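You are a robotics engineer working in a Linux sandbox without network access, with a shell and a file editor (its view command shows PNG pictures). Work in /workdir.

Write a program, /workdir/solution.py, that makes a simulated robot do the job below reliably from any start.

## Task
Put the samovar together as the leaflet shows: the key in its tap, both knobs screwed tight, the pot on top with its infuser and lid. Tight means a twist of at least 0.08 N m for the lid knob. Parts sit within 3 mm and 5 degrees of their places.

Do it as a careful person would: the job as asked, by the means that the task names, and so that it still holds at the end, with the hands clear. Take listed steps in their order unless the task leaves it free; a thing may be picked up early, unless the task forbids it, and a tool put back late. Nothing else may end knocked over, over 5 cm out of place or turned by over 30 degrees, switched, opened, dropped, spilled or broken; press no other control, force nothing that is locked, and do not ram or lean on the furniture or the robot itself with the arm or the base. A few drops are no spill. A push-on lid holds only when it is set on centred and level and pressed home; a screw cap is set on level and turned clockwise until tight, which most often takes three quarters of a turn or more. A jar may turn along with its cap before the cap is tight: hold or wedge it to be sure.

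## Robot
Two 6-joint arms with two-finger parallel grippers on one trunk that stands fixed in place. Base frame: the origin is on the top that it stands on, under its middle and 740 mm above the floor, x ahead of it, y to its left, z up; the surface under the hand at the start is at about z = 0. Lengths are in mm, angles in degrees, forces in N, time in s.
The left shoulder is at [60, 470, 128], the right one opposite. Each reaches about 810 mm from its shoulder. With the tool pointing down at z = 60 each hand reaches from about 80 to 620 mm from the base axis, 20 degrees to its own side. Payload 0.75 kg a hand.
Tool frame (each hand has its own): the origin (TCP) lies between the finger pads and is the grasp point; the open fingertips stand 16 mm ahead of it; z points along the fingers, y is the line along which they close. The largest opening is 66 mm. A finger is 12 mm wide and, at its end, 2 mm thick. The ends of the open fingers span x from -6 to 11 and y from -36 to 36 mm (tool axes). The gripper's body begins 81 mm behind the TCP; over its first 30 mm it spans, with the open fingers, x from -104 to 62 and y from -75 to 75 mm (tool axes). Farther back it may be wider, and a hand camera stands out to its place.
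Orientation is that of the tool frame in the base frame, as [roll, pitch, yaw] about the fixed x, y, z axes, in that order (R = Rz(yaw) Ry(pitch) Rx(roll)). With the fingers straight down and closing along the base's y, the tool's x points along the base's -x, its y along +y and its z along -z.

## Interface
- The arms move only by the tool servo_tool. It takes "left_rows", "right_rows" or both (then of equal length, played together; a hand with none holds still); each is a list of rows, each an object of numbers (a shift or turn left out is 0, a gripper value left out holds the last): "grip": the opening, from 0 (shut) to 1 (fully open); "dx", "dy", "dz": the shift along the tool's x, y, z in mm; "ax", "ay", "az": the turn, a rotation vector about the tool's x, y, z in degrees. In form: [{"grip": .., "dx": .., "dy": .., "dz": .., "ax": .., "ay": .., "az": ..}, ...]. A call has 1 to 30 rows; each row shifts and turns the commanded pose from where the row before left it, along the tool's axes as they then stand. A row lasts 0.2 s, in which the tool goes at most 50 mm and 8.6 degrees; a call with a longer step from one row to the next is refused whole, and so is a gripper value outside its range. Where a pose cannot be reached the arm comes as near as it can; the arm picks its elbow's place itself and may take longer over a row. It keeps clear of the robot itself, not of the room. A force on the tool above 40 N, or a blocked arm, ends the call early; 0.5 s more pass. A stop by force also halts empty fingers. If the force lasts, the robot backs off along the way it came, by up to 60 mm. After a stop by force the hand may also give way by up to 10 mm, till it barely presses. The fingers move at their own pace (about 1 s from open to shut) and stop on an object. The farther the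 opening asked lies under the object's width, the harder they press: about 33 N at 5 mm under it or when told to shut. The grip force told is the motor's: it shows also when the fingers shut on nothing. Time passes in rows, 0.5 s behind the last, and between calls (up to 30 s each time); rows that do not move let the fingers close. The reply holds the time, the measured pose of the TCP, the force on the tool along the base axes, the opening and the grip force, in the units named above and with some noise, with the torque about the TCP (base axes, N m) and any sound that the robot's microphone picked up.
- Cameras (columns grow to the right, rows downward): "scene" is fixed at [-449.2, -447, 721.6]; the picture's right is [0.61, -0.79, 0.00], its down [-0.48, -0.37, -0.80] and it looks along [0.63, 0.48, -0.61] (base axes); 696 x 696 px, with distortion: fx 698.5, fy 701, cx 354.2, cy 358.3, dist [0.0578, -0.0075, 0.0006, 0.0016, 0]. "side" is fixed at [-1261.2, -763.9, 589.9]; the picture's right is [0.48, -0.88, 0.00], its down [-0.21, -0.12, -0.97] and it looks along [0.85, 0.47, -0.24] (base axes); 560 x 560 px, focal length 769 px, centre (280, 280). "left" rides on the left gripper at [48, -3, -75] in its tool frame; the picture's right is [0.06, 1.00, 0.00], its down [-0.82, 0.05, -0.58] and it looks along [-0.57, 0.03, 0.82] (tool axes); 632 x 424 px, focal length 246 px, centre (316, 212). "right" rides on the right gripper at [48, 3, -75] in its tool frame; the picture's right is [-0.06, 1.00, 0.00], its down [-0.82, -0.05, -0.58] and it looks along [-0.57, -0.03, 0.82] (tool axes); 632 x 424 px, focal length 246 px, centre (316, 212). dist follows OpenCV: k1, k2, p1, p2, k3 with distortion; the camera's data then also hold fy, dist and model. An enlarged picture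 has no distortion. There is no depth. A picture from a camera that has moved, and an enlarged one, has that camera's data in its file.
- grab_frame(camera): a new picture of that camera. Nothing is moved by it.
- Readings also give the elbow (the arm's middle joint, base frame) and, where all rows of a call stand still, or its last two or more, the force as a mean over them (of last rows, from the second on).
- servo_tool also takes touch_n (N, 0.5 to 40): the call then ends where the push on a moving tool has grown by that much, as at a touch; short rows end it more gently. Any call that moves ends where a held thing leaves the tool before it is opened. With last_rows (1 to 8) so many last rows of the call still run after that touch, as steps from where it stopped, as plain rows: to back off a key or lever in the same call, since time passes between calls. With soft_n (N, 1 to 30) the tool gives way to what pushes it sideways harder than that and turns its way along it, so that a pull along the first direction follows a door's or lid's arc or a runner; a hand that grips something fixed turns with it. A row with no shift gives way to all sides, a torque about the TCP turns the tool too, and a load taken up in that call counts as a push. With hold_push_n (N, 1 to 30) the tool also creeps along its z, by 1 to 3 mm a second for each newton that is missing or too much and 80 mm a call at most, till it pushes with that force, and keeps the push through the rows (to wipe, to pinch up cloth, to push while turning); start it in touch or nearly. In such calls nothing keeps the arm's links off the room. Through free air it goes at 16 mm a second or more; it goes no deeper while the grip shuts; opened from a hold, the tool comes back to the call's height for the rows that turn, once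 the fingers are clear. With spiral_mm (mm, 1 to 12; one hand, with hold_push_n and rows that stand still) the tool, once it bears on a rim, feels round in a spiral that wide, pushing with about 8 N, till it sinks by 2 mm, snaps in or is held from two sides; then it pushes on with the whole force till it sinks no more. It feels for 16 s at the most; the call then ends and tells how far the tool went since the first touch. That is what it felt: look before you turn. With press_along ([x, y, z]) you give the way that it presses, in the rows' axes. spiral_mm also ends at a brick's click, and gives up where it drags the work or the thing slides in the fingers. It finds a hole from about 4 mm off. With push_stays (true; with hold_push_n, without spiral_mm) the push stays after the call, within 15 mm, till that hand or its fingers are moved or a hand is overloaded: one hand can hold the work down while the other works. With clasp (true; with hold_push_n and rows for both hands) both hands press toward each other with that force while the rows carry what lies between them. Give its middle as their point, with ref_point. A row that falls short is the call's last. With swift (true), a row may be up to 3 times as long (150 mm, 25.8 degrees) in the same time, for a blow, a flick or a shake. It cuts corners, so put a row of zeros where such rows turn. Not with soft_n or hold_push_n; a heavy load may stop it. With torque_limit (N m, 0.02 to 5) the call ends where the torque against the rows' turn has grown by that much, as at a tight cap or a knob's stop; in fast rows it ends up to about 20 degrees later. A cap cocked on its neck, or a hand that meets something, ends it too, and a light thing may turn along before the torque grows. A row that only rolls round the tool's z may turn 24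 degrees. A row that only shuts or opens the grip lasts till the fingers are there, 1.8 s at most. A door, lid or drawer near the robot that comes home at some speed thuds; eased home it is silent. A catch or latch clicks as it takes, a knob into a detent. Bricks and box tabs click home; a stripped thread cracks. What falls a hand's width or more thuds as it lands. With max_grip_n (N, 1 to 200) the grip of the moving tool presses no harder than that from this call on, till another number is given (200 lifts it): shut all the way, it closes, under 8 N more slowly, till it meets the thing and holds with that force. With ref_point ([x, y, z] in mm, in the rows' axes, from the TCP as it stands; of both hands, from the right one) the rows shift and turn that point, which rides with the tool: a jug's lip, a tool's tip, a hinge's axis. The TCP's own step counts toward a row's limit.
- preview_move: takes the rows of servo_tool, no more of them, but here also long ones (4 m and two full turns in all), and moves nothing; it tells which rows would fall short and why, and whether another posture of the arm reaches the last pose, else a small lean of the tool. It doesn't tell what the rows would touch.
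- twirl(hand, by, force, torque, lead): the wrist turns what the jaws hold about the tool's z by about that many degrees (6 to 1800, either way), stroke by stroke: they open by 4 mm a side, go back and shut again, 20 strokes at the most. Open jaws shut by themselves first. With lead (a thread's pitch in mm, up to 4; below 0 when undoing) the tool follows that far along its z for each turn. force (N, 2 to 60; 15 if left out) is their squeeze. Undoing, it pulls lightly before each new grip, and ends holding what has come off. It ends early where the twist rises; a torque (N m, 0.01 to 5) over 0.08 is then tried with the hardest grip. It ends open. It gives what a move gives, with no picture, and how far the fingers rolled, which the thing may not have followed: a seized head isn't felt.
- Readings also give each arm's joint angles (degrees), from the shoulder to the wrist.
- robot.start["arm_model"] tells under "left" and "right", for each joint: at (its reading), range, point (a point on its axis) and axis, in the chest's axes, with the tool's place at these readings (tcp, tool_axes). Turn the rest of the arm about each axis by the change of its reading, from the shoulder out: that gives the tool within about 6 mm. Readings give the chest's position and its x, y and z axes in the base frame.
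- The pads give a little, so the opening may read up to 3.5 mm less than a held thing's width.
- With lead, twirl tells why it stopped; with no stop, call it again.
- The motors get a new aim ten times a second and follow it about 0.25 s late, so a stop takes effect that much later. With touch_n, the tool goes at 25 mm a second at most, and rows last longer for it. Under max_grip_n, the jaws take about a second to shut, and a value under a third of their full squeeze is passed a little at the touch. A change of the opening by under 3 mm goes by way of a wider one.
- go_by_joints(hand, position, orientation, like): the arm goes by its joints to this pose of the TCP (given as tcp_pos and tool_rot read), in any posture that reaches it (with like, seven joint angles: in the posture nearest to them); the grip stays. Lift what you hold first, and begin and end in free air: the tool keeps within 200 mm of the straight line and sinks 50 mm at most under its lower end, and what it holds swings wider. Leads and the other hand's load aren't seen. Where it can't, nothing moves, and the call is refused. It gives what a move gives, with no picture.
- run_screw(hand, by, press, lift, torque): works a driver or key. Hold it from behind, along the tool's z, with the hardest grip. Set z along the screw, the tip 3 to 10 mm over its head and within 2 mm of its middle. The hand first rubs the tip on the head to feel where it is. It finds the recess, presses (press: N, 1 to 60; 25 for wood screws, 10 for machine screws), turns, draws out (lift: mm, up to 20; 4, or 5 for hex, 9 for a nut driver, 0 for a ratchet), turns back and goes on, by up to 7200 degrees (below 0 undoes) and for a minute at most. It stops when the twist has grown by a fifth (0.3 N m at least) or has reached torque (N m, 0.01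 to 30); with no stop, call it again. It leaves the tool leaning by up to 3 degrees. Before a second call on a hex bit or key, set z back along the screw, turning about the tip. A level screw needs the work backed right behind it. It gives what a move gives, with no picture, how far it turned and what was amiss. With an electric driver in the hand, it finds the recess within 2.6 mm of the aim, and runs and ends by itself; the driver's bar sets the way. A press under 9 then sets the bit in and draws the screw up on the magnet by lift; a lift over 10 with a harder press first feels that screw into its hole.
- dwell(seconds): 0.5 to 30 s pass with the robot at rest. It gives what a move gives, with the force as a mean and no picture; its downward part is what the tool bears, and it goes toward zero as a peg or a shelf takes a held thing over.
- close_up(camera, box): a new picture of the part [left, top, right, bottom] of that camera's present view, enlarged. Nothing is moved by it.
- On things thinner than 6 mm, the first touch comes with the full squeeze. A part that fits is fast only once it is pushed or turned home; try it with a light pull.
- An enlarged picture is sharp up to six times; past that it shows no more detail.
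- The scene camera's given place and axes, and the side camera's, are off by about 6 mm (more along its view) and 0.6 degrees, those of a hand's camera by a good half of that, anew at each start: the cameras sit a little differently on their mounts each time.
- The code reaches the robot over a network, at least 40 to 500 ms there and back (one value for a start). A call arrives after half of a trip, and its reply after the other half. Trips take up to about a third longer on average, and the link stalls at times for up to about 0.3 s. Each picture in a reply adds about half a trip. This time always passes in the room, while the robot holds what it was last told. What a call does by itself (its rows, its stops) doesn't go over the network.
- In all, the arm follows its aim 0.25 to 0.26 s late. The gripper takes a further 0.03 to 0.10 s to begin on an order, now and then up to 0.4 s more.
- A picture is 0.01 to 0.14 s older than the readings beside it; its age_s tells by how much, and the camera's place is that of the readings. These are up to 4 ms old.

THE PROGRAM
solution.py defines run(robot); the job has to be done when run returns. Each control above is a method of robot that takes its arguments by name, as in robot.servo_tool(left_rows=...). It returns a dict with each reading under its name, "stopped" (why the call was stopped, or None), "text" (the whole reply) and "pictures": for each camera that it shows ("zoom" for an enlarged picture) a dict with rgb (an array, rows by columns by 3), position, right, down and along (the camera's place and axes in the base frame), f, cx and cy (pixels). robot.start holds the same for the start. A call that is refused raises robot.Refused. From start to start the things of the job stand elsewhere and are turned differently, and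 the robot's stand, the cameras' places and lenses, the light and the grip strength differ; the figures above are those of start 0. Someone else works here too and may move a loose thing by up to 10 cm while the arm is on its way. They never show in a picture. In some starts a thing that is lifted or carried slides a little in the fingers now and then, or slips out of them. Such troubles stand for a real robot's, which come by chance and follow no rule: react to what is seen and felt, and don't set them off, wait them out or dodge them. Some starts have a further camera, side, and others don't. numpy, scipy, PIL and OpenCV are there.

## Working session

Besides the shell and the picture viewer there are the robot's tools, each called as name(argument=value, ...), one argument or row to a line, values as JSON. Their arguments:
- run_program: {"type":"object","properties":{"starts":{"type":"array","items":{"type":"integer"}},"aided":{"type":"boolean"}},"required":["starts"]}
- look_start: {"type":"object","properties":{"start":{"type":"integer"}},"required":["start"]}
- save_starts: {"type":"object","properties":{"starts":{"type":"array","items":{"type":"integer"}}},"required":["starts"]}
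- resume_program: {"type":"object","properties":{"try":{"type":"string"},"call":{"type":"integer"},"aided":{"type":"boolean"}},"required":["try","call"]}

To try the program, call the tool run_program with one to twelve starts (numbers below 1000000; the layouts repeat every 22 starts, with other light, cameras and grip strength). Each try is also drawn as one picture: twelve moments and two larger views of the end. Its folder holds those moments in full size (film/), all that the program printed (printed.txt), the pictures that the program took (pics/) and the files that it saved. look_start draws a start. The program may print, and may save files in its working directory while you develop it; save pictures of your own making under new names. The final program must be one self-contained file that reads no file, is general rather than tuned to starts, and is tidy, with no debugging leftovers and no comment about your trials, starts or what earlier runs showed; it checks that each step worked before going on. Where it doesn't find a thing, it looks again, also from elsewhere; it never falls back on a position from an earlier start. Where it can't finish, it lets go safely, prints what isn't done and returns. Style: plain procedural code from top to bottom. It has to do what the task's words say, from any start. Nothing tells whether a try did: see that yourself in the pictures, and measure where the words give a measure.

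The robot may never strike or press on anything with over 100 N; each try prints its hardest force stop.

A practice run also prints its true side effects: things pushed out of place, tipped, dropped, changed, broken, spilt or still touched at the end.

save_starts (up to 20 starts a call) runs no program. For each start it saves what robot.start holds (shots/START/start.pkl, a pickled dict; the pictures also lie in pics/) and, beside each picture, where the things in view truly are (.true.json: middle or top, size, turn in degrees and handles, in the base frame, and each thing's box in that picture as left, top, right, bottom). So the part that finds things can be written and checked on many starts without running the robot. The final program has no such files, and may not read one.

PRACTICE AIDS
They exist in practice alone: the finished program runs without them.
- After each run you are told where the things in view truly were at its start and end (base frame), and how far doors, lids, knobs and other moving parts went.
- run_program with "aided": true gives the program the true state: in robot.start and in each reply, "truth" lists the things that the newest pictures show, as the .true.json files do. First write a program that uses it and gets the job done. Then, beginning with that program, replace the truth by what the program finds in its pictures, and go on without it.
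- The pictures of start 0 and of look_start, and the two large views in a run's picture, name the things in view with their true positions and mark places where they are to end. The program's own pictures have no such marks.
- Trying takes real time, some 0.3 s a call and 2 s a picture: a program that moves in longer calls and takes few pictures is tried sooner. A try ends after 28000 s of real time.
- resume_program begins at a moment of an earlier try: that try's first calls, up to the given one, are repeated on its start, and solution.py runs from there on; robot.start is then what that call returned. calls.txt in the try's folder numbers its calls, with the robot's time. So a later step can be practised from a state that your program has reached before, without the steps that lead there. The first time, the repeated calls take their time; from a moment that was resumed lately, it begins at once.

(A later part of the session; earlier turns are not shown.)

```bash
cd /workdir; cat p/7_job.py
```

```text
# ---------------------------------------------------------------- finding the parts

LOOSE = dict(left=('lid', 'key', 'left knob', 'right knob'), right=('pot', 'crown', 'pot lid', 'infuser'))
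# Points on the left side of the table that are looked at in turn; those on the right mirror them.
SURVEY = [(170, 255), (75, 295), (70, 200), (250, 210), (190, 350), (140, 130), (300, 320), (300, 130), (0, 300)]


def survey(cell, hand):
    """Looks at place after place till the parts on the hand's side are found."""
    for x, y in SURVEY:
        if all(name in cell['pose'] for name in LOOSE[hand]) and cell[hand].get('measured'):
            return
        goal = vantage(cell, hand, (x, y * SIDE[hand], 0), 250, (10, 0, 20, -10, 30))
        if goal is not None:
            travel(cell, hand, goal)
            cell[hand]['measured'] = cell[hand].get('measured') or look_at_fingers(cell, hand)
            spot(cell, hand, LOOSE[hand])


def find_body(cell, hands):
    """Finds the samovar and its tap from above."""
    for x, y in ((250, 10), (200, 60), (300, -60), (200, -60), (300, 60)):
        for hand in hands:
            park(cell, OTHER[hand])
            goal = vantage(cell, hand, (x, y, 150), 290, (25, 35, 45))
            if goal is None:
                continue
            travel(cell, hand, goal)
            spot(cell, hand, ['body'])
            if 'body' in cell['pose']:
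                if 'tap' not in cell['pose']:
                    set_thing(cell, 'tap', 'body', pose(PARTS['tap']['seat']), spread(0.4, 0.7, 0.7, 0.2, 0.2, 0.2))
                if look(cell, hand, 'tap'):
                    return
                forget(cell, 'body')
    raise RuntimeError('the samovar was not found')


def measure_body(cell, hands):
    """Finds the samovar and looks at it from several sides, which also shows the errors of the arms' readings."""
    find_body(cell, hands)
    for hand in hands:
        park(cell, OTHER[hand])
        for bearing in (-30, 30):
            goal = vantage(cell, hand, moved(where(cell, 'body'), (0, -20, 120)), 250, (30, 40, 50), bearing)
            if goal is not None:
                travel(cell, hand, goal)
                for name in ('body', 'tap'):
                    look(cell, hand, name)


def look_round(cell, hand, name):
    """Makes sure that the neighbours of a loose part still stand where they were."""
    near = [other for other in LOOSE[hand] if other != name and cell['parent'].get(other, 'unknown') is None
            and share_visible(cell, hand, other) > 0.6]
    picture = photo(cell, hand) if near else None
    gone = [other for other in near if match_part(cell, hand, picture, other)[0] < 0.22]
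    for other in gone:
        forget(cell, other)
    if gone:
        raise RuntimeError('things beside it have been moved')


# ---------------------------------------------------------------- gripping

def open_gap(name):
    return min(PARTS[name]['width'] + (9 if 'knob' in name else 14), FULL_GAP)


def grip_merit(cell, hand, name, T, grip, rise, cylinders):
    """How well a grip suits a part at T, going straight up and backing off: clear of things, easy for the joints."""
    fingers, own, merit = finger_points(open_gap(name)), np.array(bulk_at(name, T)), np.inf
    for tool in (T @ grip, pose((0, 0, rise)) @ T @ grip, T @ grip @ pose((0, 0, -55))):
        joints = joints_for(cell, hand, tool)
        margin = ease(cell, hand, joints)
        if margin < 0:
            return -np.inf
        space = min(room(cell, hand, joints, fingers, cylinders), room_round(moved(tool, HAND_POINTS), own))
        merit = min(merit, min(margin, 25) / 2.5 + min(space, 18) - 10 * max(4 - space, 0)
                    - abs(joints[3]) / 12 - abs(joints[5]) / 60)
    return merit


def plan_grip(cell, hand, name):
    """The tool's pose in the part's frame that suits both the part's present place and its seat best."""
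    part, here, seat = PARTS[name], where(cell, name), seat_of(cell, name)
    cylinders = obstacles(cell, hand, [name])
    azimuths = (90, 270) if name == 'key' else range(0, 360, 15)
    best, best_merit = None, -30
    for tilt in part['tilts']:
        for point in {part['grip'], (part['grip'][0], -part['grip'][1], part['grip'][2])}:
            grips = [pose(turn=(0, 0, a)) @ pointing(point, 0, tilt) @ pose(np.negative(part['pad'])) for a in azimuths]
            picks, places = [[grip_merit(cell, hand, name, T, grip, rise, cylinders) for grip in grips]
                             for T, rise in ((here, 45), (seat, part['entry'] + 25))]
            for grip, pick, place in zip(grips, picks, places):
                place = place if part['symmetry'] == 360 else max(places)
                merit = min(pick, place) + 0.3 * (pick + place) - max(tilt, -2 * tilt) / 6
                if merit > best_merit:
                    best, best_merit = grip, merit
    if best is None:
        raise RuntimeError('no grip is in reach')
    return best


def plan_turn(cell, hand, name, seat):
    """Of the headings that the held part may have on a seat, the one that suits the hand best."""
    part, cylinders = PARTS[name], obstacles(cell, hand)
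    merit, turn = max((grip_merit(cell, hand, name, twisted(seat, (0, 0, 0, 0, 0, turn)), inv(cell['pose'][name]),
                                  part['entry'] + 25, cylinders), turn) for turn in range(0, 360, part['symmetry'] or 10))
    if merit < -45:
        raise RuntimeError('it sits badly in the fingers')
    return pose(turn=(0, 0, turn))


def holds(cell, hand, name):
    return abs(cell[hand]['gap'] - PARTS[name]['width'] + 1) < 3.5


def must_see(cell, hand, name):
    """Measures a loose part again, and gives up its place if it has gone."""
    if look(cell, hand, name) is False:
        forget(cell, name)
        raise RuntimeError('it is no longer where it was')


def take_hold(cell, hand, name, grip):
    """Closes in on a part, looking at it on the way, and shuts the fingers on it."""
    tool = pose()
    travel(cell, hand, where(cell, name) @ grip @ pose((0, 0, -55)))
    set_gap(cell, hand, open_gap(name))
    must_see(cell, hand, name)
    if cell['parent'][name] is None:
        look_round(cell, hand, name)
    settle(cell, hand, where(cell, name) @ grip @ pose((0, 0, -45)), tool, 2, 10)
    glide(cell, hand, where(cell, name) @ grip @ pose((0, 0, -22)))
    must_see(cell, hand, name)
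    settle(cell, hand, where(cell, name) @ grip @ pose((0, 0, -18)), tool, 1.2, 6)
    glide(cell, hand, where(cell, name) @ grip @ pose((0, 0, -3)), 5)
    settle(cell, hand, where(cell, name) @ grip, tool, 0.6, 0.8)
    set_gap(cell, hand, 0)
    if not holds(cell, hand, name):
        raise RuntimeError('the grip missed')


def pick_up(cell, hand, name):
    """Finds a part, grips it, lifts it and measures how it sits in the fingers."""
    park(cell, OTHER[hand])
    survey(cell, hand)
    if name not in cell['pose']:
        raise RuntimeError('it was not found')
    take_hold(cell, hand, name, plan_grip(cell, hand, name))
    if cell['parent'][name] is None:
        cell['home'][name] = where(cell, name)
        if name == 'key':
            set_thing(cell, 'holder', None, where(cell, name), np.zeros((6, 6)))
    hand_over(cell, name, hand, held_doubt(name, 1))
    glide(cell, hand, pose((0, 0, 45)) @ where(cell, hand), 6)
    loosen(cell, hand, spread(0.02, 0.2, 0.2, 0.1, 0.2, 0.1))
    measure_load(cell, hand, name)


def held_doubt(name, scale):
    """Covariance of a part's sliding and swinging about the point where it is held."""
    about = adjoint(pose(PARTS[name]['grip']))
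    return scale ** 2 * about @ spread(1, 1, 1, 2, 2, 2 if PARTS[name]['symmetry'] else 0.01) @ about.T


def measure_load(cell, hand, name):
    """Measures the part in the hand, allowing more and more for its having slid."""
    for scale in (0.3, 1.5, 4):
        loosen(cell, name, held_doubt(name, scale))
        if holds(cell, hand, name) and look(cell, hand, name):
            return
    raise RuntimeError('it is not seen in the hand')


# ---------------------------------------------------------------- setting down

def upright(T):
    return pose(T[:3, 3], (0, 0, heading(T)))


def seat_of(cell, name):
    """A part's place on its support: upright, and with the samovar's heading."""
    place = moved(where(cell, PARTS[name]['support']), PARTS[name]['seat'])
    return pose(place, (0, 0, heading(where(cell, 'body'))))


def lower(cell, hand, name, seat):
    """Lowers the part along its seat's axis till it rests on something; returns its height over the seat."""
    point, heights, pushes = cell['pose'][name], [], []
    for _ in range(70):
        miss = between(where(cell, hand) @ point, seat)
        heights.append(-miss[2])
        pushes.append(cell['reply'][hand + '_mean force'][2])
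        stalled = sum(height - heights[-1] < 1.2 for height in heights[:-1])
        if heights[-1] < -1.5 or stalled > 4 or (stalled and pushes[-1] > max(np.median(pushes), 2) + 5):
            break
        miss *= 0.6
        miss[2] = -2
        steer(cell, hand, miss, point)
    return heights[-1]


def look_at_stack(cell, eye, name, enough):
    """Measures the two parts that bear a part."""
    support = PARTS[name]['support']
    return [look(cell, eye, below, enough) for below in (support, PARTS[support].get('support')) if below]


def bring_home(cell, hand, name, turn):
    """Carries the held part over its seat and lowers it till it rests there."""
    entry = PARTS[name]['entry']

    def seat(up):
        return pose((0, 0, up)) @ seat_of(cell, name) @ turn

    def measure():
        measure_load(cell, hand, name)
        seen = look_at_stack(cell, OTHER[hand], name, 0.4) + look_at_stack(cell, hand, name, 0.3)
        if False in seen and True not in seen:
            forget(cell, 'body')
            raise RuntimeError('the samovar is no longer where it was')
        look(cell, OTHER[hand], name, 0.45)

    travel(cell, hand, seat(entry + 25) @ inv(cell['pose'][name]))
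    for _ in range(3):
        measure()
        settle(cell, hand, seat(entry + 18), cell['pose'][name], 2, 8)
        glide(cell, hand, seat(entry + 7) @ inv(cell['pose'][name]), 4)
        measure()
        settle(cell, hand, seat(entry + 5), cell['pose'][name], 0.6, 2.5)
        height = lower(cell, hand, name, seat(PARTS[name].get('short', 0)))
        loosen(cell, 'body', spread(0.5, 0.5, 0, 0, 0, 0.2))
        if height < 2.5:
            return
        glide(cell, hand, seat(entry + 20) @ inv(cell['pose'][name]), 4)
    raise RuntimeError('it did not go into its place')


def let_go(cell, hand, name):
    set_gap(cell, hand, open_gap(name))
    glide(cell, hand, where(cell, hand) @ pose((0, 0, -55)), 6)


def watch(cell, hand, name, seat):
    """Brings the other hand to where its camera sees the part go onto its seat."""
    other = OTHER[hand]
    points = moved(seat @ inv(cell['pose'][name]), np.r_[HAND_POINTS[::3], [(0, 0, 0)]])
    keep_off = [(x, y, 45, z - 40, z + 110) for x, y, z in points] + bulk_at(name, pose((0, 0, 30)) @ seat)
    goal = vantage(cell, other, moved(seat, (0, 0, 15 + PARTS[name]['entry'])), 170 + PARTS[name]['size'],
                   (65, 55, 75, 45, 35), 0, keep_off)
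    if goal is not None:
        travel(cell, other, goal)


def check_seat(cell, hand, name, seat):
    """Measures where a part has come to rest on its support, and whether that is its place."""
    part = PARTS[name]
    place = inv(where(cell, part['support'])) @ seat
    place = pose(place[:3, 3], (0, 0, heading(place) if part['symmetry'] else 0))
    set_thing(cell, name, part['support'], place, spread(2, 2, 2, 2, 2, 3 if part['symmetry'] else 0.01))
    seen = [look(cell, eye, name) for eye in (hand, OTHER[hand])]
    if not any(seen):
        loosen(cell, name, spread(3, 3, 6, 8, 8, 8 if part['symmetry'] else 0))
        if not any([look(cell, eye, name) for eye in (hand, OTHER[hand])]):
            forget(cell, name)
            raise RuntimeError('it is not seen in its place')
    for eye in (hand, OTHER[hand]):
        look(cell, eye, part['support'], 0.4)
    off = between(place, cell['pose'][name])
    if np.linalg.norm(off[:3]) > 3 or np.linalg.norm(off[3:]) > 4.5:
        raise RuntimeError('it does not sit right')


def fit_part(cell, hand, name):
    """Takes a part from where it is to its seat."""
    if cell['parent'].get(name) != hand:
        pick_up(cell, hand, name)
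    turn = plan_turn(cell, hand, name, seat_of(cell, name))
    watch(cell, hand, name, seat_of(cell, name) @ turn)
    bring_home(cell, hand, name, turn)
    hand_over(cell, name, PARTS[name]['support'], np.zeros((6, 6)))
    let_go(cell, hand, name)
    check_seat(cell, hand, name, pose((0, 0, KNOB['short'] * ('knob' in name))) @ seat_of(cell, name) @ turn)


# ---------------------------------------------------------------- screwing the knobs on

TIGHT = 0.13  # N m beyond the friction of a free turn; the task asks for 0.08
ROLL = np.eye(6)[5]


def twist_felt(cell, hand):
    return -np.dot(cell['reply'][hand + '_wrist_torque'], read_tool(cell['reply'], hand)[:3, 2])


def turn_stroke(cell, hand, pace, free):
    """Rolls the wrist clockwise to its limit, degree by degree where the twist rises; True once the knob is tight."""
    arm, careful, last = cell[hand], 0, 0
    while arm['joints'][5] < HIGHEST[5] - 8 or (careful and arm['joints'][5] < HIGHEST[5]):
        joints = arm_joints(arm, arm['command'])
        if careful:
            drive(cell, hand, [joints + ROLL] * 2)
            careful -= 1
            say('roll', round(joints[5] + 1, 1), 'lag', round(joints[5] + 1 - arm['joints'][5], 2), round(twist_felt(cell, hand), 3))
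            if (twist_felt(cell, hand) + last) / 2 > np.median(free) + TIGHT:
                return True
        else:
            angles = np.minimum(np.arange(1, 31), 29) * pace
            angles = angles[:np.searchsorted(angles, HIGHEST[5] - 3 - joints[5]) + 2]
            rows = [joints + min(angle, HIGHEST[5] - 3 - joints[5]) * ROLL for angle in angles]
            if drive(cell, hand, rows, torque_limit=0.07) or twist_felt(cell, hand) > np.median(free) + 0.07:
                careful = 25
            else:
                free.append(twist_felt(cell, hand))
            say('ROLL', round(arm['joints'][5], 1), round(twist_felt(cell, hand), 3))
        last = twist_felt(cell, hand)
    return False


def over_knob(cell, hand, name, lid, turns):
    """Of the upright tool poses on a knob of this lid, turned by these angles, that with the wrist wound back most."""
    grip = pointing(KNOB['grip'], 0, 0) @ pose(np.negative(KNOB['pad']))
    tools = [upright(lid) @ pose(cell['pose'][name][:3, 3], (0, 0, turn)) @ grip for turn in turns]
    return min(tools, key=lambda tool: (joints_for(cell, hand, tool)[5] - LOWEST[5] - 4) % 360)


def grip_again(cell, hand, name, turns):
    """Opens, winds the wrist back, measures the knob and shuts on the place where it is with the lid square."""
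    arm = cell[hand]

    def goal():
        return over_knob(cell, hand, name, where(cell, 'body') @ pose(cell['pose']['lid'][:3, 3]), turns)

    set_gap(cell, hand, open_gap(name))
    joints = arm_joints(arm, arm['command'])
    wound = np.r_[joints[:5], joints_for(cell, hand, goal())[5]]
    drive(cell, hand, [*np.linspace(joints, wound, int(abs(wound - joints)[5] / 8) + 3), wound, wound])
    loosen(cell, 'lid', spread(0.3, 0.3, 0.1, 0.1, 0.1, 2))
    loosen(cell, name, spread(0, 0, 0.7, 0, 0, 0))
    look(cell, hand, 'lid', 0.2)
    must_see(cell, hand, name)
    settle(cell, hand, goal(), pose(), 0.7, 1)
    set_gap(cell, hand, 0)


def square_lid(cell, hand, name):
    """The lid turns along with a tight knob; fingers that shut on the knob along the lid's rim bring it back."""
    for _ in range(4):
        grip_again(cell, hand, name, (90, 270))
        let_go(cell, hand, name)
        loosen(cell, 'lid', spread(0.3, 0.3, 0.1, 0.1, 0.1, 2))
        for thing in ('lid', name, 'body', 'key'):
            look(cell, hand, thing, 0.2)
        if abs(heading(cell['pose']['lid'])) < 2:
            return
        above = over_knob(cell, hand, name, where(cell, 'lid'), (90, 270))
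        settle(cell, hand, above @ pose((0, 0, -40)), pose(), 1, 15)
        glide(cell, hand, above, 5)


def screw_tight(cell, hand, name):
    """Screws a knob that stands on its stud down, stroke by stroke, more slowly as it nears the lid."""
    any_turn, free = range(0, 360, 5), [0.04]
    park(cell, OTHER[hand])
    take_hold(cell, hand, name, inv(where(cell, name)) @ over_knob(cell, hand, name, where(cell, 'lid'), any_turn))
    for pace in (8, 8, 8, 5, 3, 3, 3, 3):
        steer(cell, hand, np.array([0, 0, 1, 0, 0, 0]), pose())
        if turn_stroke(cell, hand, pace, free):
            square_lid(cell, hand, name)
            check_seat(cell, hand, name, seat_of(cell, name))
            return
        grip_again(cell, hand, name, any_turn)
    raise RuntimeError('it does not get tight')


# ---------------------------------------------------------------- the job

STEPS = [(fit_part, 'left', 'key'), (fit_part, 'left', 'lid'),
         (fit_part, 'left', 'left knob'), (screw_tight, 'left', 'left knob'),
         (fit_part, 'left', 'right knob'), (screw_tight, 'right', 'right knob'),
         (fit_part, 'right', 'crown'), (fit_part, 'right', 'pot'),
         (fit_part, 'right', 'infuser'), (fit_part, 'right', 'pot lid')]


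def recover(cell, hand, name):
    """After a mishap: keeps a part that is still held, else opens the hand and draws it back."""
    set_gap(cell, hand, 0 if cell['parent'].get(name) == hand else open_gap(name))
    if cell['parent'].get(name) == hand:
        if holds(cell, hand, name):
            return
        forget(cell, name)
        set_gap(cell, hand, open_gap(name))
    glide(cell, hand, where(cell, hand) @ pose((0, 0, -40)), 6)


def prepare(cell):
    """Finds whatever is not known: the parts on both sides, and the samovar."""
    for hand in HANDS:
        if not cell[hand].get('measured'):
            park(cell, hand)
            park(cell, OTHER[hand])
            survey(cell, hand)
    if 'body' not in cell['pose']:
        measure_body(cell, [hand for hand in HANDS if not len(held_points(cell, hand))])


def run(robot):
    cell = new_cell(robot)
    for step, hand, name in STEPS:
        for attempt in range(4):
            try:
                if attempt:
                    recover(cell, hand, name)
                prepare(cell)
                step(cell, hand, name)
                break
            except RuntimeError as trouble:
                print(name, trouble)
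                say('TROUBLE', name, trouble, [(k,t['centre'],t['tilt']) for k,t in _C.get('truth',{}).items() if name.split()[-1] in k])
        else:
            return
    for hand in HANDS:
        park(cell, hand)
```

```bash
cd /workdir; cat p/3_outline.py p/4_belief.py
```

```text
# ---------------------------------------------------------------- outlines in a picture
# An edge point is a row: place (3), direction along the edge (3), outward normal (3), weight.

def line_points(a, b, normal, step):
    count = int(round(np.linalg.norm(b - a) / step))
    share = (np.arange(count) + 0.5) / max(count, 1)
    return np.c_[a + share[:, None] * (b - a), np.tile(np.r_[unit(b - a), normal, 1], (count, 1))]


def lathe_edges(solid, eye, step):
    profile = solid['profile']
    run = np.diff(profile, axis=0)
    normals = unit(np.c_[run[:, 1], -run[:, 0]])
    away, bearing = np.hypot(*eye[:2]), np.arctan2(eye[1], eye[0])
    rows = []
    for i, (r, z) in enumerate(profile):
        if r < 0.1 or (i == len(run) and np.allclose(profile[0], profile[-1])):
            continue
        count = int(np.clip(2 * np.pi * r / step, 12, 240))
        angle = (np.arange(count) + 0.5) * 2 * np.pi / count
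        sides = normals[i - 1], normals[i % len(run)]
        before, after = [n[0] * (away * np.cos(angle) - r) + n[1] * (eye[2] - z) > 0 for n in sides]
        weight = np.where(before != after, 1.0, solid['crease'][i] * (before & after))
        n, c, s, one = unit(sum(sides)), np.cos(angle + bearing), np.sin(angle + bearing), np.ones(count)
        rows.append(np.c_[r * c, r * s, z * one, -s, c, 0 * one, n[0] * c, n[0] * s, n[1] * one, weight][weight > 0])
    for a, b, n in zip(profile, profile[1:], normals):
        grazing = (a @ n - n[1] * eye[2]) / (n[0] * away + 1e-12)
        if abs(grazing) < 1:
            for angle in (bearing + np.arccos(grazing), bearing - np.arccos(grazing)):
                plane = np.array([(np.cos(angle), np.sin(angle), 0), (0, 0, 1)])
                rows.append(line_points(a @ plane, b @ plane, n @ plane, step))
    return rows


def solid_edges(solid, eye, step):
    if 'profile' in solid:
        return lathe_edges(solid, eye, step)
    if 'lines' in solid:
        return [line_points(a, b, np.zeros(3), step) for a, b in solid['lines']]
    normals = solid['planes'][:, :3]
    front = normals @ eye + solid['planes'][:, 3] > 0
    return [line_points(solid['corners'][a], solid['corners'][b], unit(normals[f] + normals[g]), step)
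            for a, b, f, g in solid['ridges'] if front[f] != front[g]]


def hides(solid, points, eye):
    """Which points the solid hides from the eye; both are given in the solid's frame."""
    rays = eye - points
    if 'lines' in solid:
        return np.zeros(len(points), bool)
    if 'planes' in solid:
        slope = rays @ solid['planes'][:, :3].T + 1e-12
        t = -(points @ solid['planes'][:, :3].T + solid['planes'][:, 3]) / slope
        return np.where(slope < 0, t, 0).max(1, initial=0) < np.where(slope > 0, t, 1).min(1, initial=1)
    corner, run = solid['profile'][:-1], np.diff(solid['profile'], axis=0)
    nr, nz = unit(np.c_[run[:, 1], -run[:, 0]]).T
    level = corner[:, 0] * nr + corner[:, 1] * nz
    u, v = level - nz * points[:, 2:], -nz * rays[:, 2:]
    a = nr ** 2 * (rays[:, :2] ** 2).sum(1)[:, None] - v * v + 1e-12
    b = nr ** 2 * (points[:, :2] * rays[:, :2]).sum(1)[:, None] - u * v
    c = nr ** 2 * (points[:, :2] ** 2).sum(1)[:, None] - u * u
    root = np.sqrt(np.maximum(b * b - a * c, 0))
    hit = np.zeros(len(points), bool)
    for t in ((root - b) / a, (-root - b) / a):
        r = np.hypot(points[:, :1] + t * rays[:, :1], points[:, 1:2] + t * rays[:, 1:2])
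        z = points[:, 2:] + t * rays[:, 2:]
        share = ((r - corner[:, 0]) * run[:, 0] + (z - corner[:, 1]) * run[:, 1]) / (run ** 2).sum(1)
        hit |= ((t > 0) & (t < 1) & (share >= 0) & (share <= 1) & (abs(r * nr + z * nz - level) < 0.01)).any(1)
    return hit


def pixel(picture, points):
    return points[..., :2] / np.maximum(points[..., 2:], 1e-3) * picture['f'] + (picture['cx'], picture['cy'])


def in_view(picture, points, screens):
    """Which points (camera frame) lie in the picture and behind none of the (shape, pose) screens."""
    at = pixel(picture, points)
    seen = (points[:, 2] > 10) & (at > 3).all(1) & (at < np.array(picture['rgb'].shape[1::-1]) - 3).all(1)
    for shape, T in screens:
        for solid in shape:
            back = inv(T @ solid['frame'])
            seen[seen] = ~hides(solid, moved(back, points[seen]), back[:3, 3])
    return seen


def outline(picture, shape, T, screens=(), spacing=5):
    """Visible edge points of a shape at the pose T in the camera frame: places, directions, weights."""
    rows = [np.zeros((0, 10))]
    for solid in shape:
        frame = solid['frame']
        eye = inv(T @ frame)[:3, 3]
        middle = (0, 0, solid['profile'][:, 1].mean() if 'profile' in solid else 0)
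        for edge in solid_edges(solid, eye, spacing * np.linalg.norm(eye - middle) / picture['f']):
            rows.append(np.c_[moved(frame, edge[:, :3]), edge[:, 3:6] @ frame[:3, :3].T,
                              edge[:, 6:9] @ frame[:3, :3].T, edge[:, 9] * solid['weight']])
    edges = np.vstack(rows)
    edges = edges[in_view(picture, moved(T, edges[:, :3] + 0.2 * edges[:, 6:9]), [(shape, T), *screens])]
    return edges[:, :3], edges[:, 3:6], edges[:, 9]


def project_edges(picture, T, points, directions):
    """Pixels and normals of edge points, and how far a twist of the shape shifts them along the normals."""
    seen = moved(T, points)
    at = pixel(picture, seen)
    along = unit(pixel(picture, seen + 0.05 * directions @ T[:3, :3].T) - at)
    normal = np.c_[-along[:, 1], along[:, 0]]
    slope = np.c_[normal, -(normal * seen[:, :2]).sum(1) / seen[:, 2]] * picture['f'] / seen[:, 2:] @ T[:3, :3]
    return at, normal, np.c_[slope, np.radians(np.cross(points, slope))]


def reduced(picture, factor):
    """The picture made smaller, with the logarithm of its colours."""
    rgb = cv2.resize(picture['rgb'], None, fx=1 / factor, fy=1 / factor, interpolation=cv2.INTER_AREA)
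    return dict(rgb=rgb, log=np.log(rgb.astype(np.float32) + 25), f=picture['f'] / factor,
                cx=picture['cx'] / factor, cy=picture['cy'] / factor)


def edges_across(picture, at, normal, reach):
    """Offsets and strengths (0 to 1) of the picture's edges on short lines across the outline."""
    steps = np.arange(-reach - 4, reach + 5)[:, None]
    colours = 0
    for aside in range(-2, 3):
        line = (at[:, None] - 0.5 + aside * normal[:, None, ::-1] * (1, -1) + steps * normal[:, None]).astype('f4')
        colours += cv2.remap(picture['log'], line, None, cv2.INTER_LINEAR, borderMode=cv2.BORDER_REPLICATE) / 5
    slope = np.linalg.norm(gaussian_filter1d(colours, 0.9, axis=1, order=1), axis=2)[:, 4:-4]
    before, here, after = slope[:, :-2], slope[:, 1:-1], slope[:, 2:]
    peak = (here > before) & (here >= after)
    height = peak * np.maximum(here - 0.6 * gaussian_filter1d(slope, 3, axis=1)[:, 1:-1] - 0.002, 0)
    offset = np.arange(1 - reach, reach) + peak * 0.5 * (before - after) / np.minimum(before - 2 * here + after, -1e-9)
    return offset, height / (height + 0.015)


def best_twist(strength, slopes, gain, doubt, blur, prior, so_far):
    """Evolves random twists toward the one that lays the outline on the strongest edges."""
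    rng = np.random.default_rng(0)
    twists = rng.multivariate_normal(np.zeros(6), doubt, 1200, check_valid='ignore')
    some = rng.permutation(len(gain))[:400]
    strength, slopes, gain = strength[some], slopes[some], gain[some] * len(gain) / len(some)
    middle = strength.shape[1] // 2
    while blur > 0.7:
        soft = strength.copy()
        for k in range(1, min(int(2.5 * blur) + 1, middle)):
            fade = np.exp(-0.5 * (k / blur) ** 2)
            soft[:, k:] = np.maximum(soft[:, k:], fade * strength[:, :-k])
            soft[:, :-k] = np.maximum(soft[:, :-k], fade * strength[:, k:])
        soft[:, [0, -1]] = 0
        for _ in range(2):
            column = np.clip(np.rint(twists @ slopes.T).astype(int) + middle, 0, 2 * middle)
            total = twists + so_far
            merit = soft[np.arange(len(some)), column] @ gain - 0.5 * (total @ prior * total).sum(1)
            best = twists[np.argsort(-merit)[:120]]
            a, b, c = best[rng.integers(120, size=(3, 1080))]
            twists = np.r_[best, a + (b - c) * rng.uniform(0.1, 0.6, (1080, 1))]
        blur *= 0.7
    return twists[0]


def fit(picture, shape, T, doubt, screens, search=None):
    """Fits a shape expected at T (camera frame) with the covariance doubt, from coarse to fine.

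    Returns the twist from T to the fit, its covariance and the share of the outline found.
    """
    prior = np.linalg.inv(doubt)
    search = doubt if search is None else np.linalg.inv(prior + np.linalg.inv(search))
    twist, sharp_rounds = np.zeros(6), 0
    for _ in range(6):
        now = twisted(T, twist)
        points, directions, weight = outline(picture, shape, now, screens)
        if len(points) < 15:
            return np.zeros(6), doubt, 0.0
        slopes = project_edges(picture, now, points, directions)[2]
        stray = np.sqrt((slopes @ search * slopes).sum(1).mean())
        factor = int(np.clip(stray / 7, 1, 4))
        small, stray = reduced(picture, factor), stray / factor
        at, normal, slopes = project_edges(small, now, points, directions)
        offset, strength = edges_across(small, at, normal, int(np.clip(3 * stray + 4, 6, 60)))
        gain = weight * min(1, 150 / weight.sum())
        step = np.zeros(6)
        if stray > 1.2:
            step = best_twist(strength, slopes, gain, search, max(stray / 3, 1), prior, twist)
        for blur in (1.5, 1.2, 1, 0.8, 0.8, 0.8, 0.8):
            miss = offset - (slopes @ step)[:, None]
            match = strength * np.exp(-0.5 * (miss / blur) ** 2)
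            trust = 4 * gain / (match.sum(1) + 0.1)
            known = (slopes.T * trust * match.sum(1)) @ slopes + prior
            step += np.linalg.solve(known, slopes.T @ (trust * (match * miss).sum(1)) - prior @ (twist + step))
        twist = between(T, twisted(now, step))
        sharp_rounds += factor == 1
        if sharp_rounds > 1 and stray < 3:
            break
        search = np.linalg.inv(known) + search * min(0.15, (2.5 / stray) ** 2) * (stray > 4)
    return twist, np.linalg.inv(known), weight @ match.max(1) / weight.sum()


# ---------------------------------------------------------------- the arms' geometry

LINKS = (0, 305.9, 300, 0, 199.75, 0)
AXES = np.eye(3)[[2, 1, 1, 2, 1, 2]]
LOWEST = np.array([-165, -86, 14, -150, 14, -168])
HIGHEST = np.array([165, 76, 160, 150, 121, 168])


def arm_frames(arm, joints):
    """The frames of the six joints by the readings; the last is the tool's."""
    frames, T = [], pose(arm['shoulder'])
    for angle, axis, length in zip(joints, AXES, LINKS):
        frames.append(T @ pose(turn=angle * axis))
        T = frames[-1] @ pose((0, 0, length))
    return frames


def arm_slopes(frames):
    """Twist of the tool for one degree of each joint."""
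    back = inv(frames[-1])
    return np.array([adjoint(back @ frame)[:, 3:] @ axis for frame, axis in zip(frames, AXES)]).T


def arm_joints(arm, T):
    """Joint angles, with elbow and wrist up, that bring the tool to T or stretch toward it."""
    upper, fore = LINKS[1:3]
    x, y, z = T[:3, 3] - LINKS[4] * T[:3, 2] - arm['shoulder']
    elbow = np.arccos(min(1, (x * x + y * y + z * z - upper ** 2 - fore ** 2) / (2 * upper * fore)))
    shoulder = np.arctan2(np.hypot(x, y), z) - np.arctan2(fore * np.sin(elbow), upper + fore * np.cos(elbow))
    waist, shoulder, elbow = np.degrees([np.arctan2(y, x), shoulder, elbow])
    R = (rot((0, 0, waist)) @ rot((0, shoulder + elbow, 0))).T @ T[:3, :3]
    wrist = np.arctan2(R[1, 2], R[0, 2]), np.arccos(np.clip(R[2, 2], -1, 1)), np.arctan2(R[2, 1], -R[2, 0])
    return np.r_[waist, shoulder, elbow, np.degrees(wrist)]


def read_tool(reply, hand):
    turn = Rotation.from_euler('xyz', reply[hand + '_tool_rot'], degrees=True).as_rotvec(degrees=True)
    return pose(reply[hand + '_tcp_pos'], turn)


def read_camera(picture):
    axes = Rotation.from_matrix(np.array([picture['right'], picture['down'], picture['along']]).T)
    return pose(picture['position'], axes.as_rotvec(degrees=True))


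# ---------------------------------------------------------------- what is known, and how well
# Each thing has a pose in its parent's frame and six entries in one common covariance.
# A hand's six entries are the errors of its joint readings.

THINGS = list(PARTS) + [hand + role for hand in HANDS for role in ('', ' stand', ' camera')]
SLOT = {name: slice(6 * i, 6 * i + 6) for i, name in enumerate(THINGS)}


def new_cell(robot):
    cell = dict(robot=robot, pose={}, parent={}, home={}, doubt=np.zeros((6 * len(THINGS),) * 2), reply=robot.start)
    for hand in HANDS:
        tool = read_tool(robot.start, hand)
        shoulder = np.add(robot.start['arm_model'][hand]['point'][1], robot.start['chest position'])
        arm = cell[hand] = dict(shoulder=shoulder, command=tool, error=np.zeros(6), way=np.zeros(6),
                                gap=robot.start[hand + '_finger_gap'],
                                mount=inv(tool) @ read_camera(robot.start['pictures'][hand]))
        arm['joints'] = arm_joints(arm, tool)
        loosen(cell, hand, spread(1.5, 1.2, 1.5, 2.5, 2.2, 2.2))
        base = adjoint(pose(shoulder))
        set_thing(cell, hand + ' stand', None, pose(), base @ spread(3, 3, 3, 0.7, 0.7, 0.3) @ base.T)
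        set_thing(cell, hand + ' camera', hand, arm['mount'], spread(2.6, 2.6, 5, 0.35, 0.35, 0.35))
    return cell


def set_thing(cell, name, parent, T, doubt):
    cell['pose'][name], cell['parent'][name] = T, parent
    cell['doubt'][SLOT[name]] = 0
    cell['doubt'][:, SLOT[name]] = 0
    loosen(cell, name, doubt)


def loosen(cell, name, doubt):
    cell['doubt'][SLOT[name], SLOT[name]] += doubt


def locate(cell, name):
    """Pose of a thing over the table, and its twist for a change of each entry of the filter."""
    if name is None:
        return pose(), np.zeros((6, len(cell['doubt'])))
    if name in HANDS:
        frames = arm_frames(cell[name], cell[name]['joints'] + cell[name]['error'])
        parent, T, own = name + ' stand', frames[-1], arm_slopes(frames)
    else:
        parent, T, own = cell['parent'][name], cell['pose'][name], np.eye(6)
    above, slopes = locate(cell, parent)
    slopes = adjoint(inv(T)) @ slopes
    slopes[:, SLOT[name]] += own
    return above @ T, slopes


def where(cell, name):
    return locate(cell, name)[0]


def relative(cell, origin, name):
    """Like locate, but in the frame of another thing."""
    (A, a_slopes), (B, b_slopes) = locate(cell, origin), locate(cell, name)
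    return inv(A) @ B, b_slopes - adjoint(inv(B) @ A) @ a_slopes


def hand_over(cell, name, parent, doubt):
    """Makes a thing ride with another parent from where it is now."""
    T, slopes = relative(cell, parent, name)
    change = np.eye(len(cell['doubt']))
    change[SLOT[name]] = slopes
    cell['doubt'] = change @ cell['doubt'] @ change.T
    cell['pose'][name], cell['parent'][name] = T, parent
    loosen(cell, name, doubt)


def learn(cell, slopes, expected, twist, left):
    """Kalman update: a pose with the covariance expected was found off by twist, with the covariance left."""
    gain = cell['doubt'] @ slopes.T @ np.linalg.inv(expected)
    doubt = cell['doubt'] - gain @ (expected - left) @ gain.T
    cell['doubt'] = (doubt + doubt.T) / 2
    change = gain @ twist
    for name in cell['pose']:
        cell['pose'][name] = twisted(cell['pose'][name], change[SLOT[name]])
    for hand in HANDS:
        cell[hand]['error'] += change[SLOT[hand]]


def note_joints(cell, hand, T):
    """Takes in a reading of the tool; play and sag make the errors drift as the joints move."""
    joints = arm_joints(cell[hand], T)
    travel = np.abs(joints - cell[hand]['joints'])
    loosen(cell, hand, np.diag((np.minimum(travel, 1) * 0.0008 + travel * 0.0003) * (1, 1, 1, 2, 2, 5)))
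    cell[hand]['joints'] = joints


def is_known(cell, name):
    return name is None or name in HANDS or (name in cell['pose'] and is_known(cell, cell['parent'][name]))


def parts_known(cell):
    return [name for name in PARTS if is_known(cell, name)]


def rides_on(cell, name, carrier):
    while name is not None and name != carrier:
        name = cell['parent'].get(name)
    return name == carrier
```

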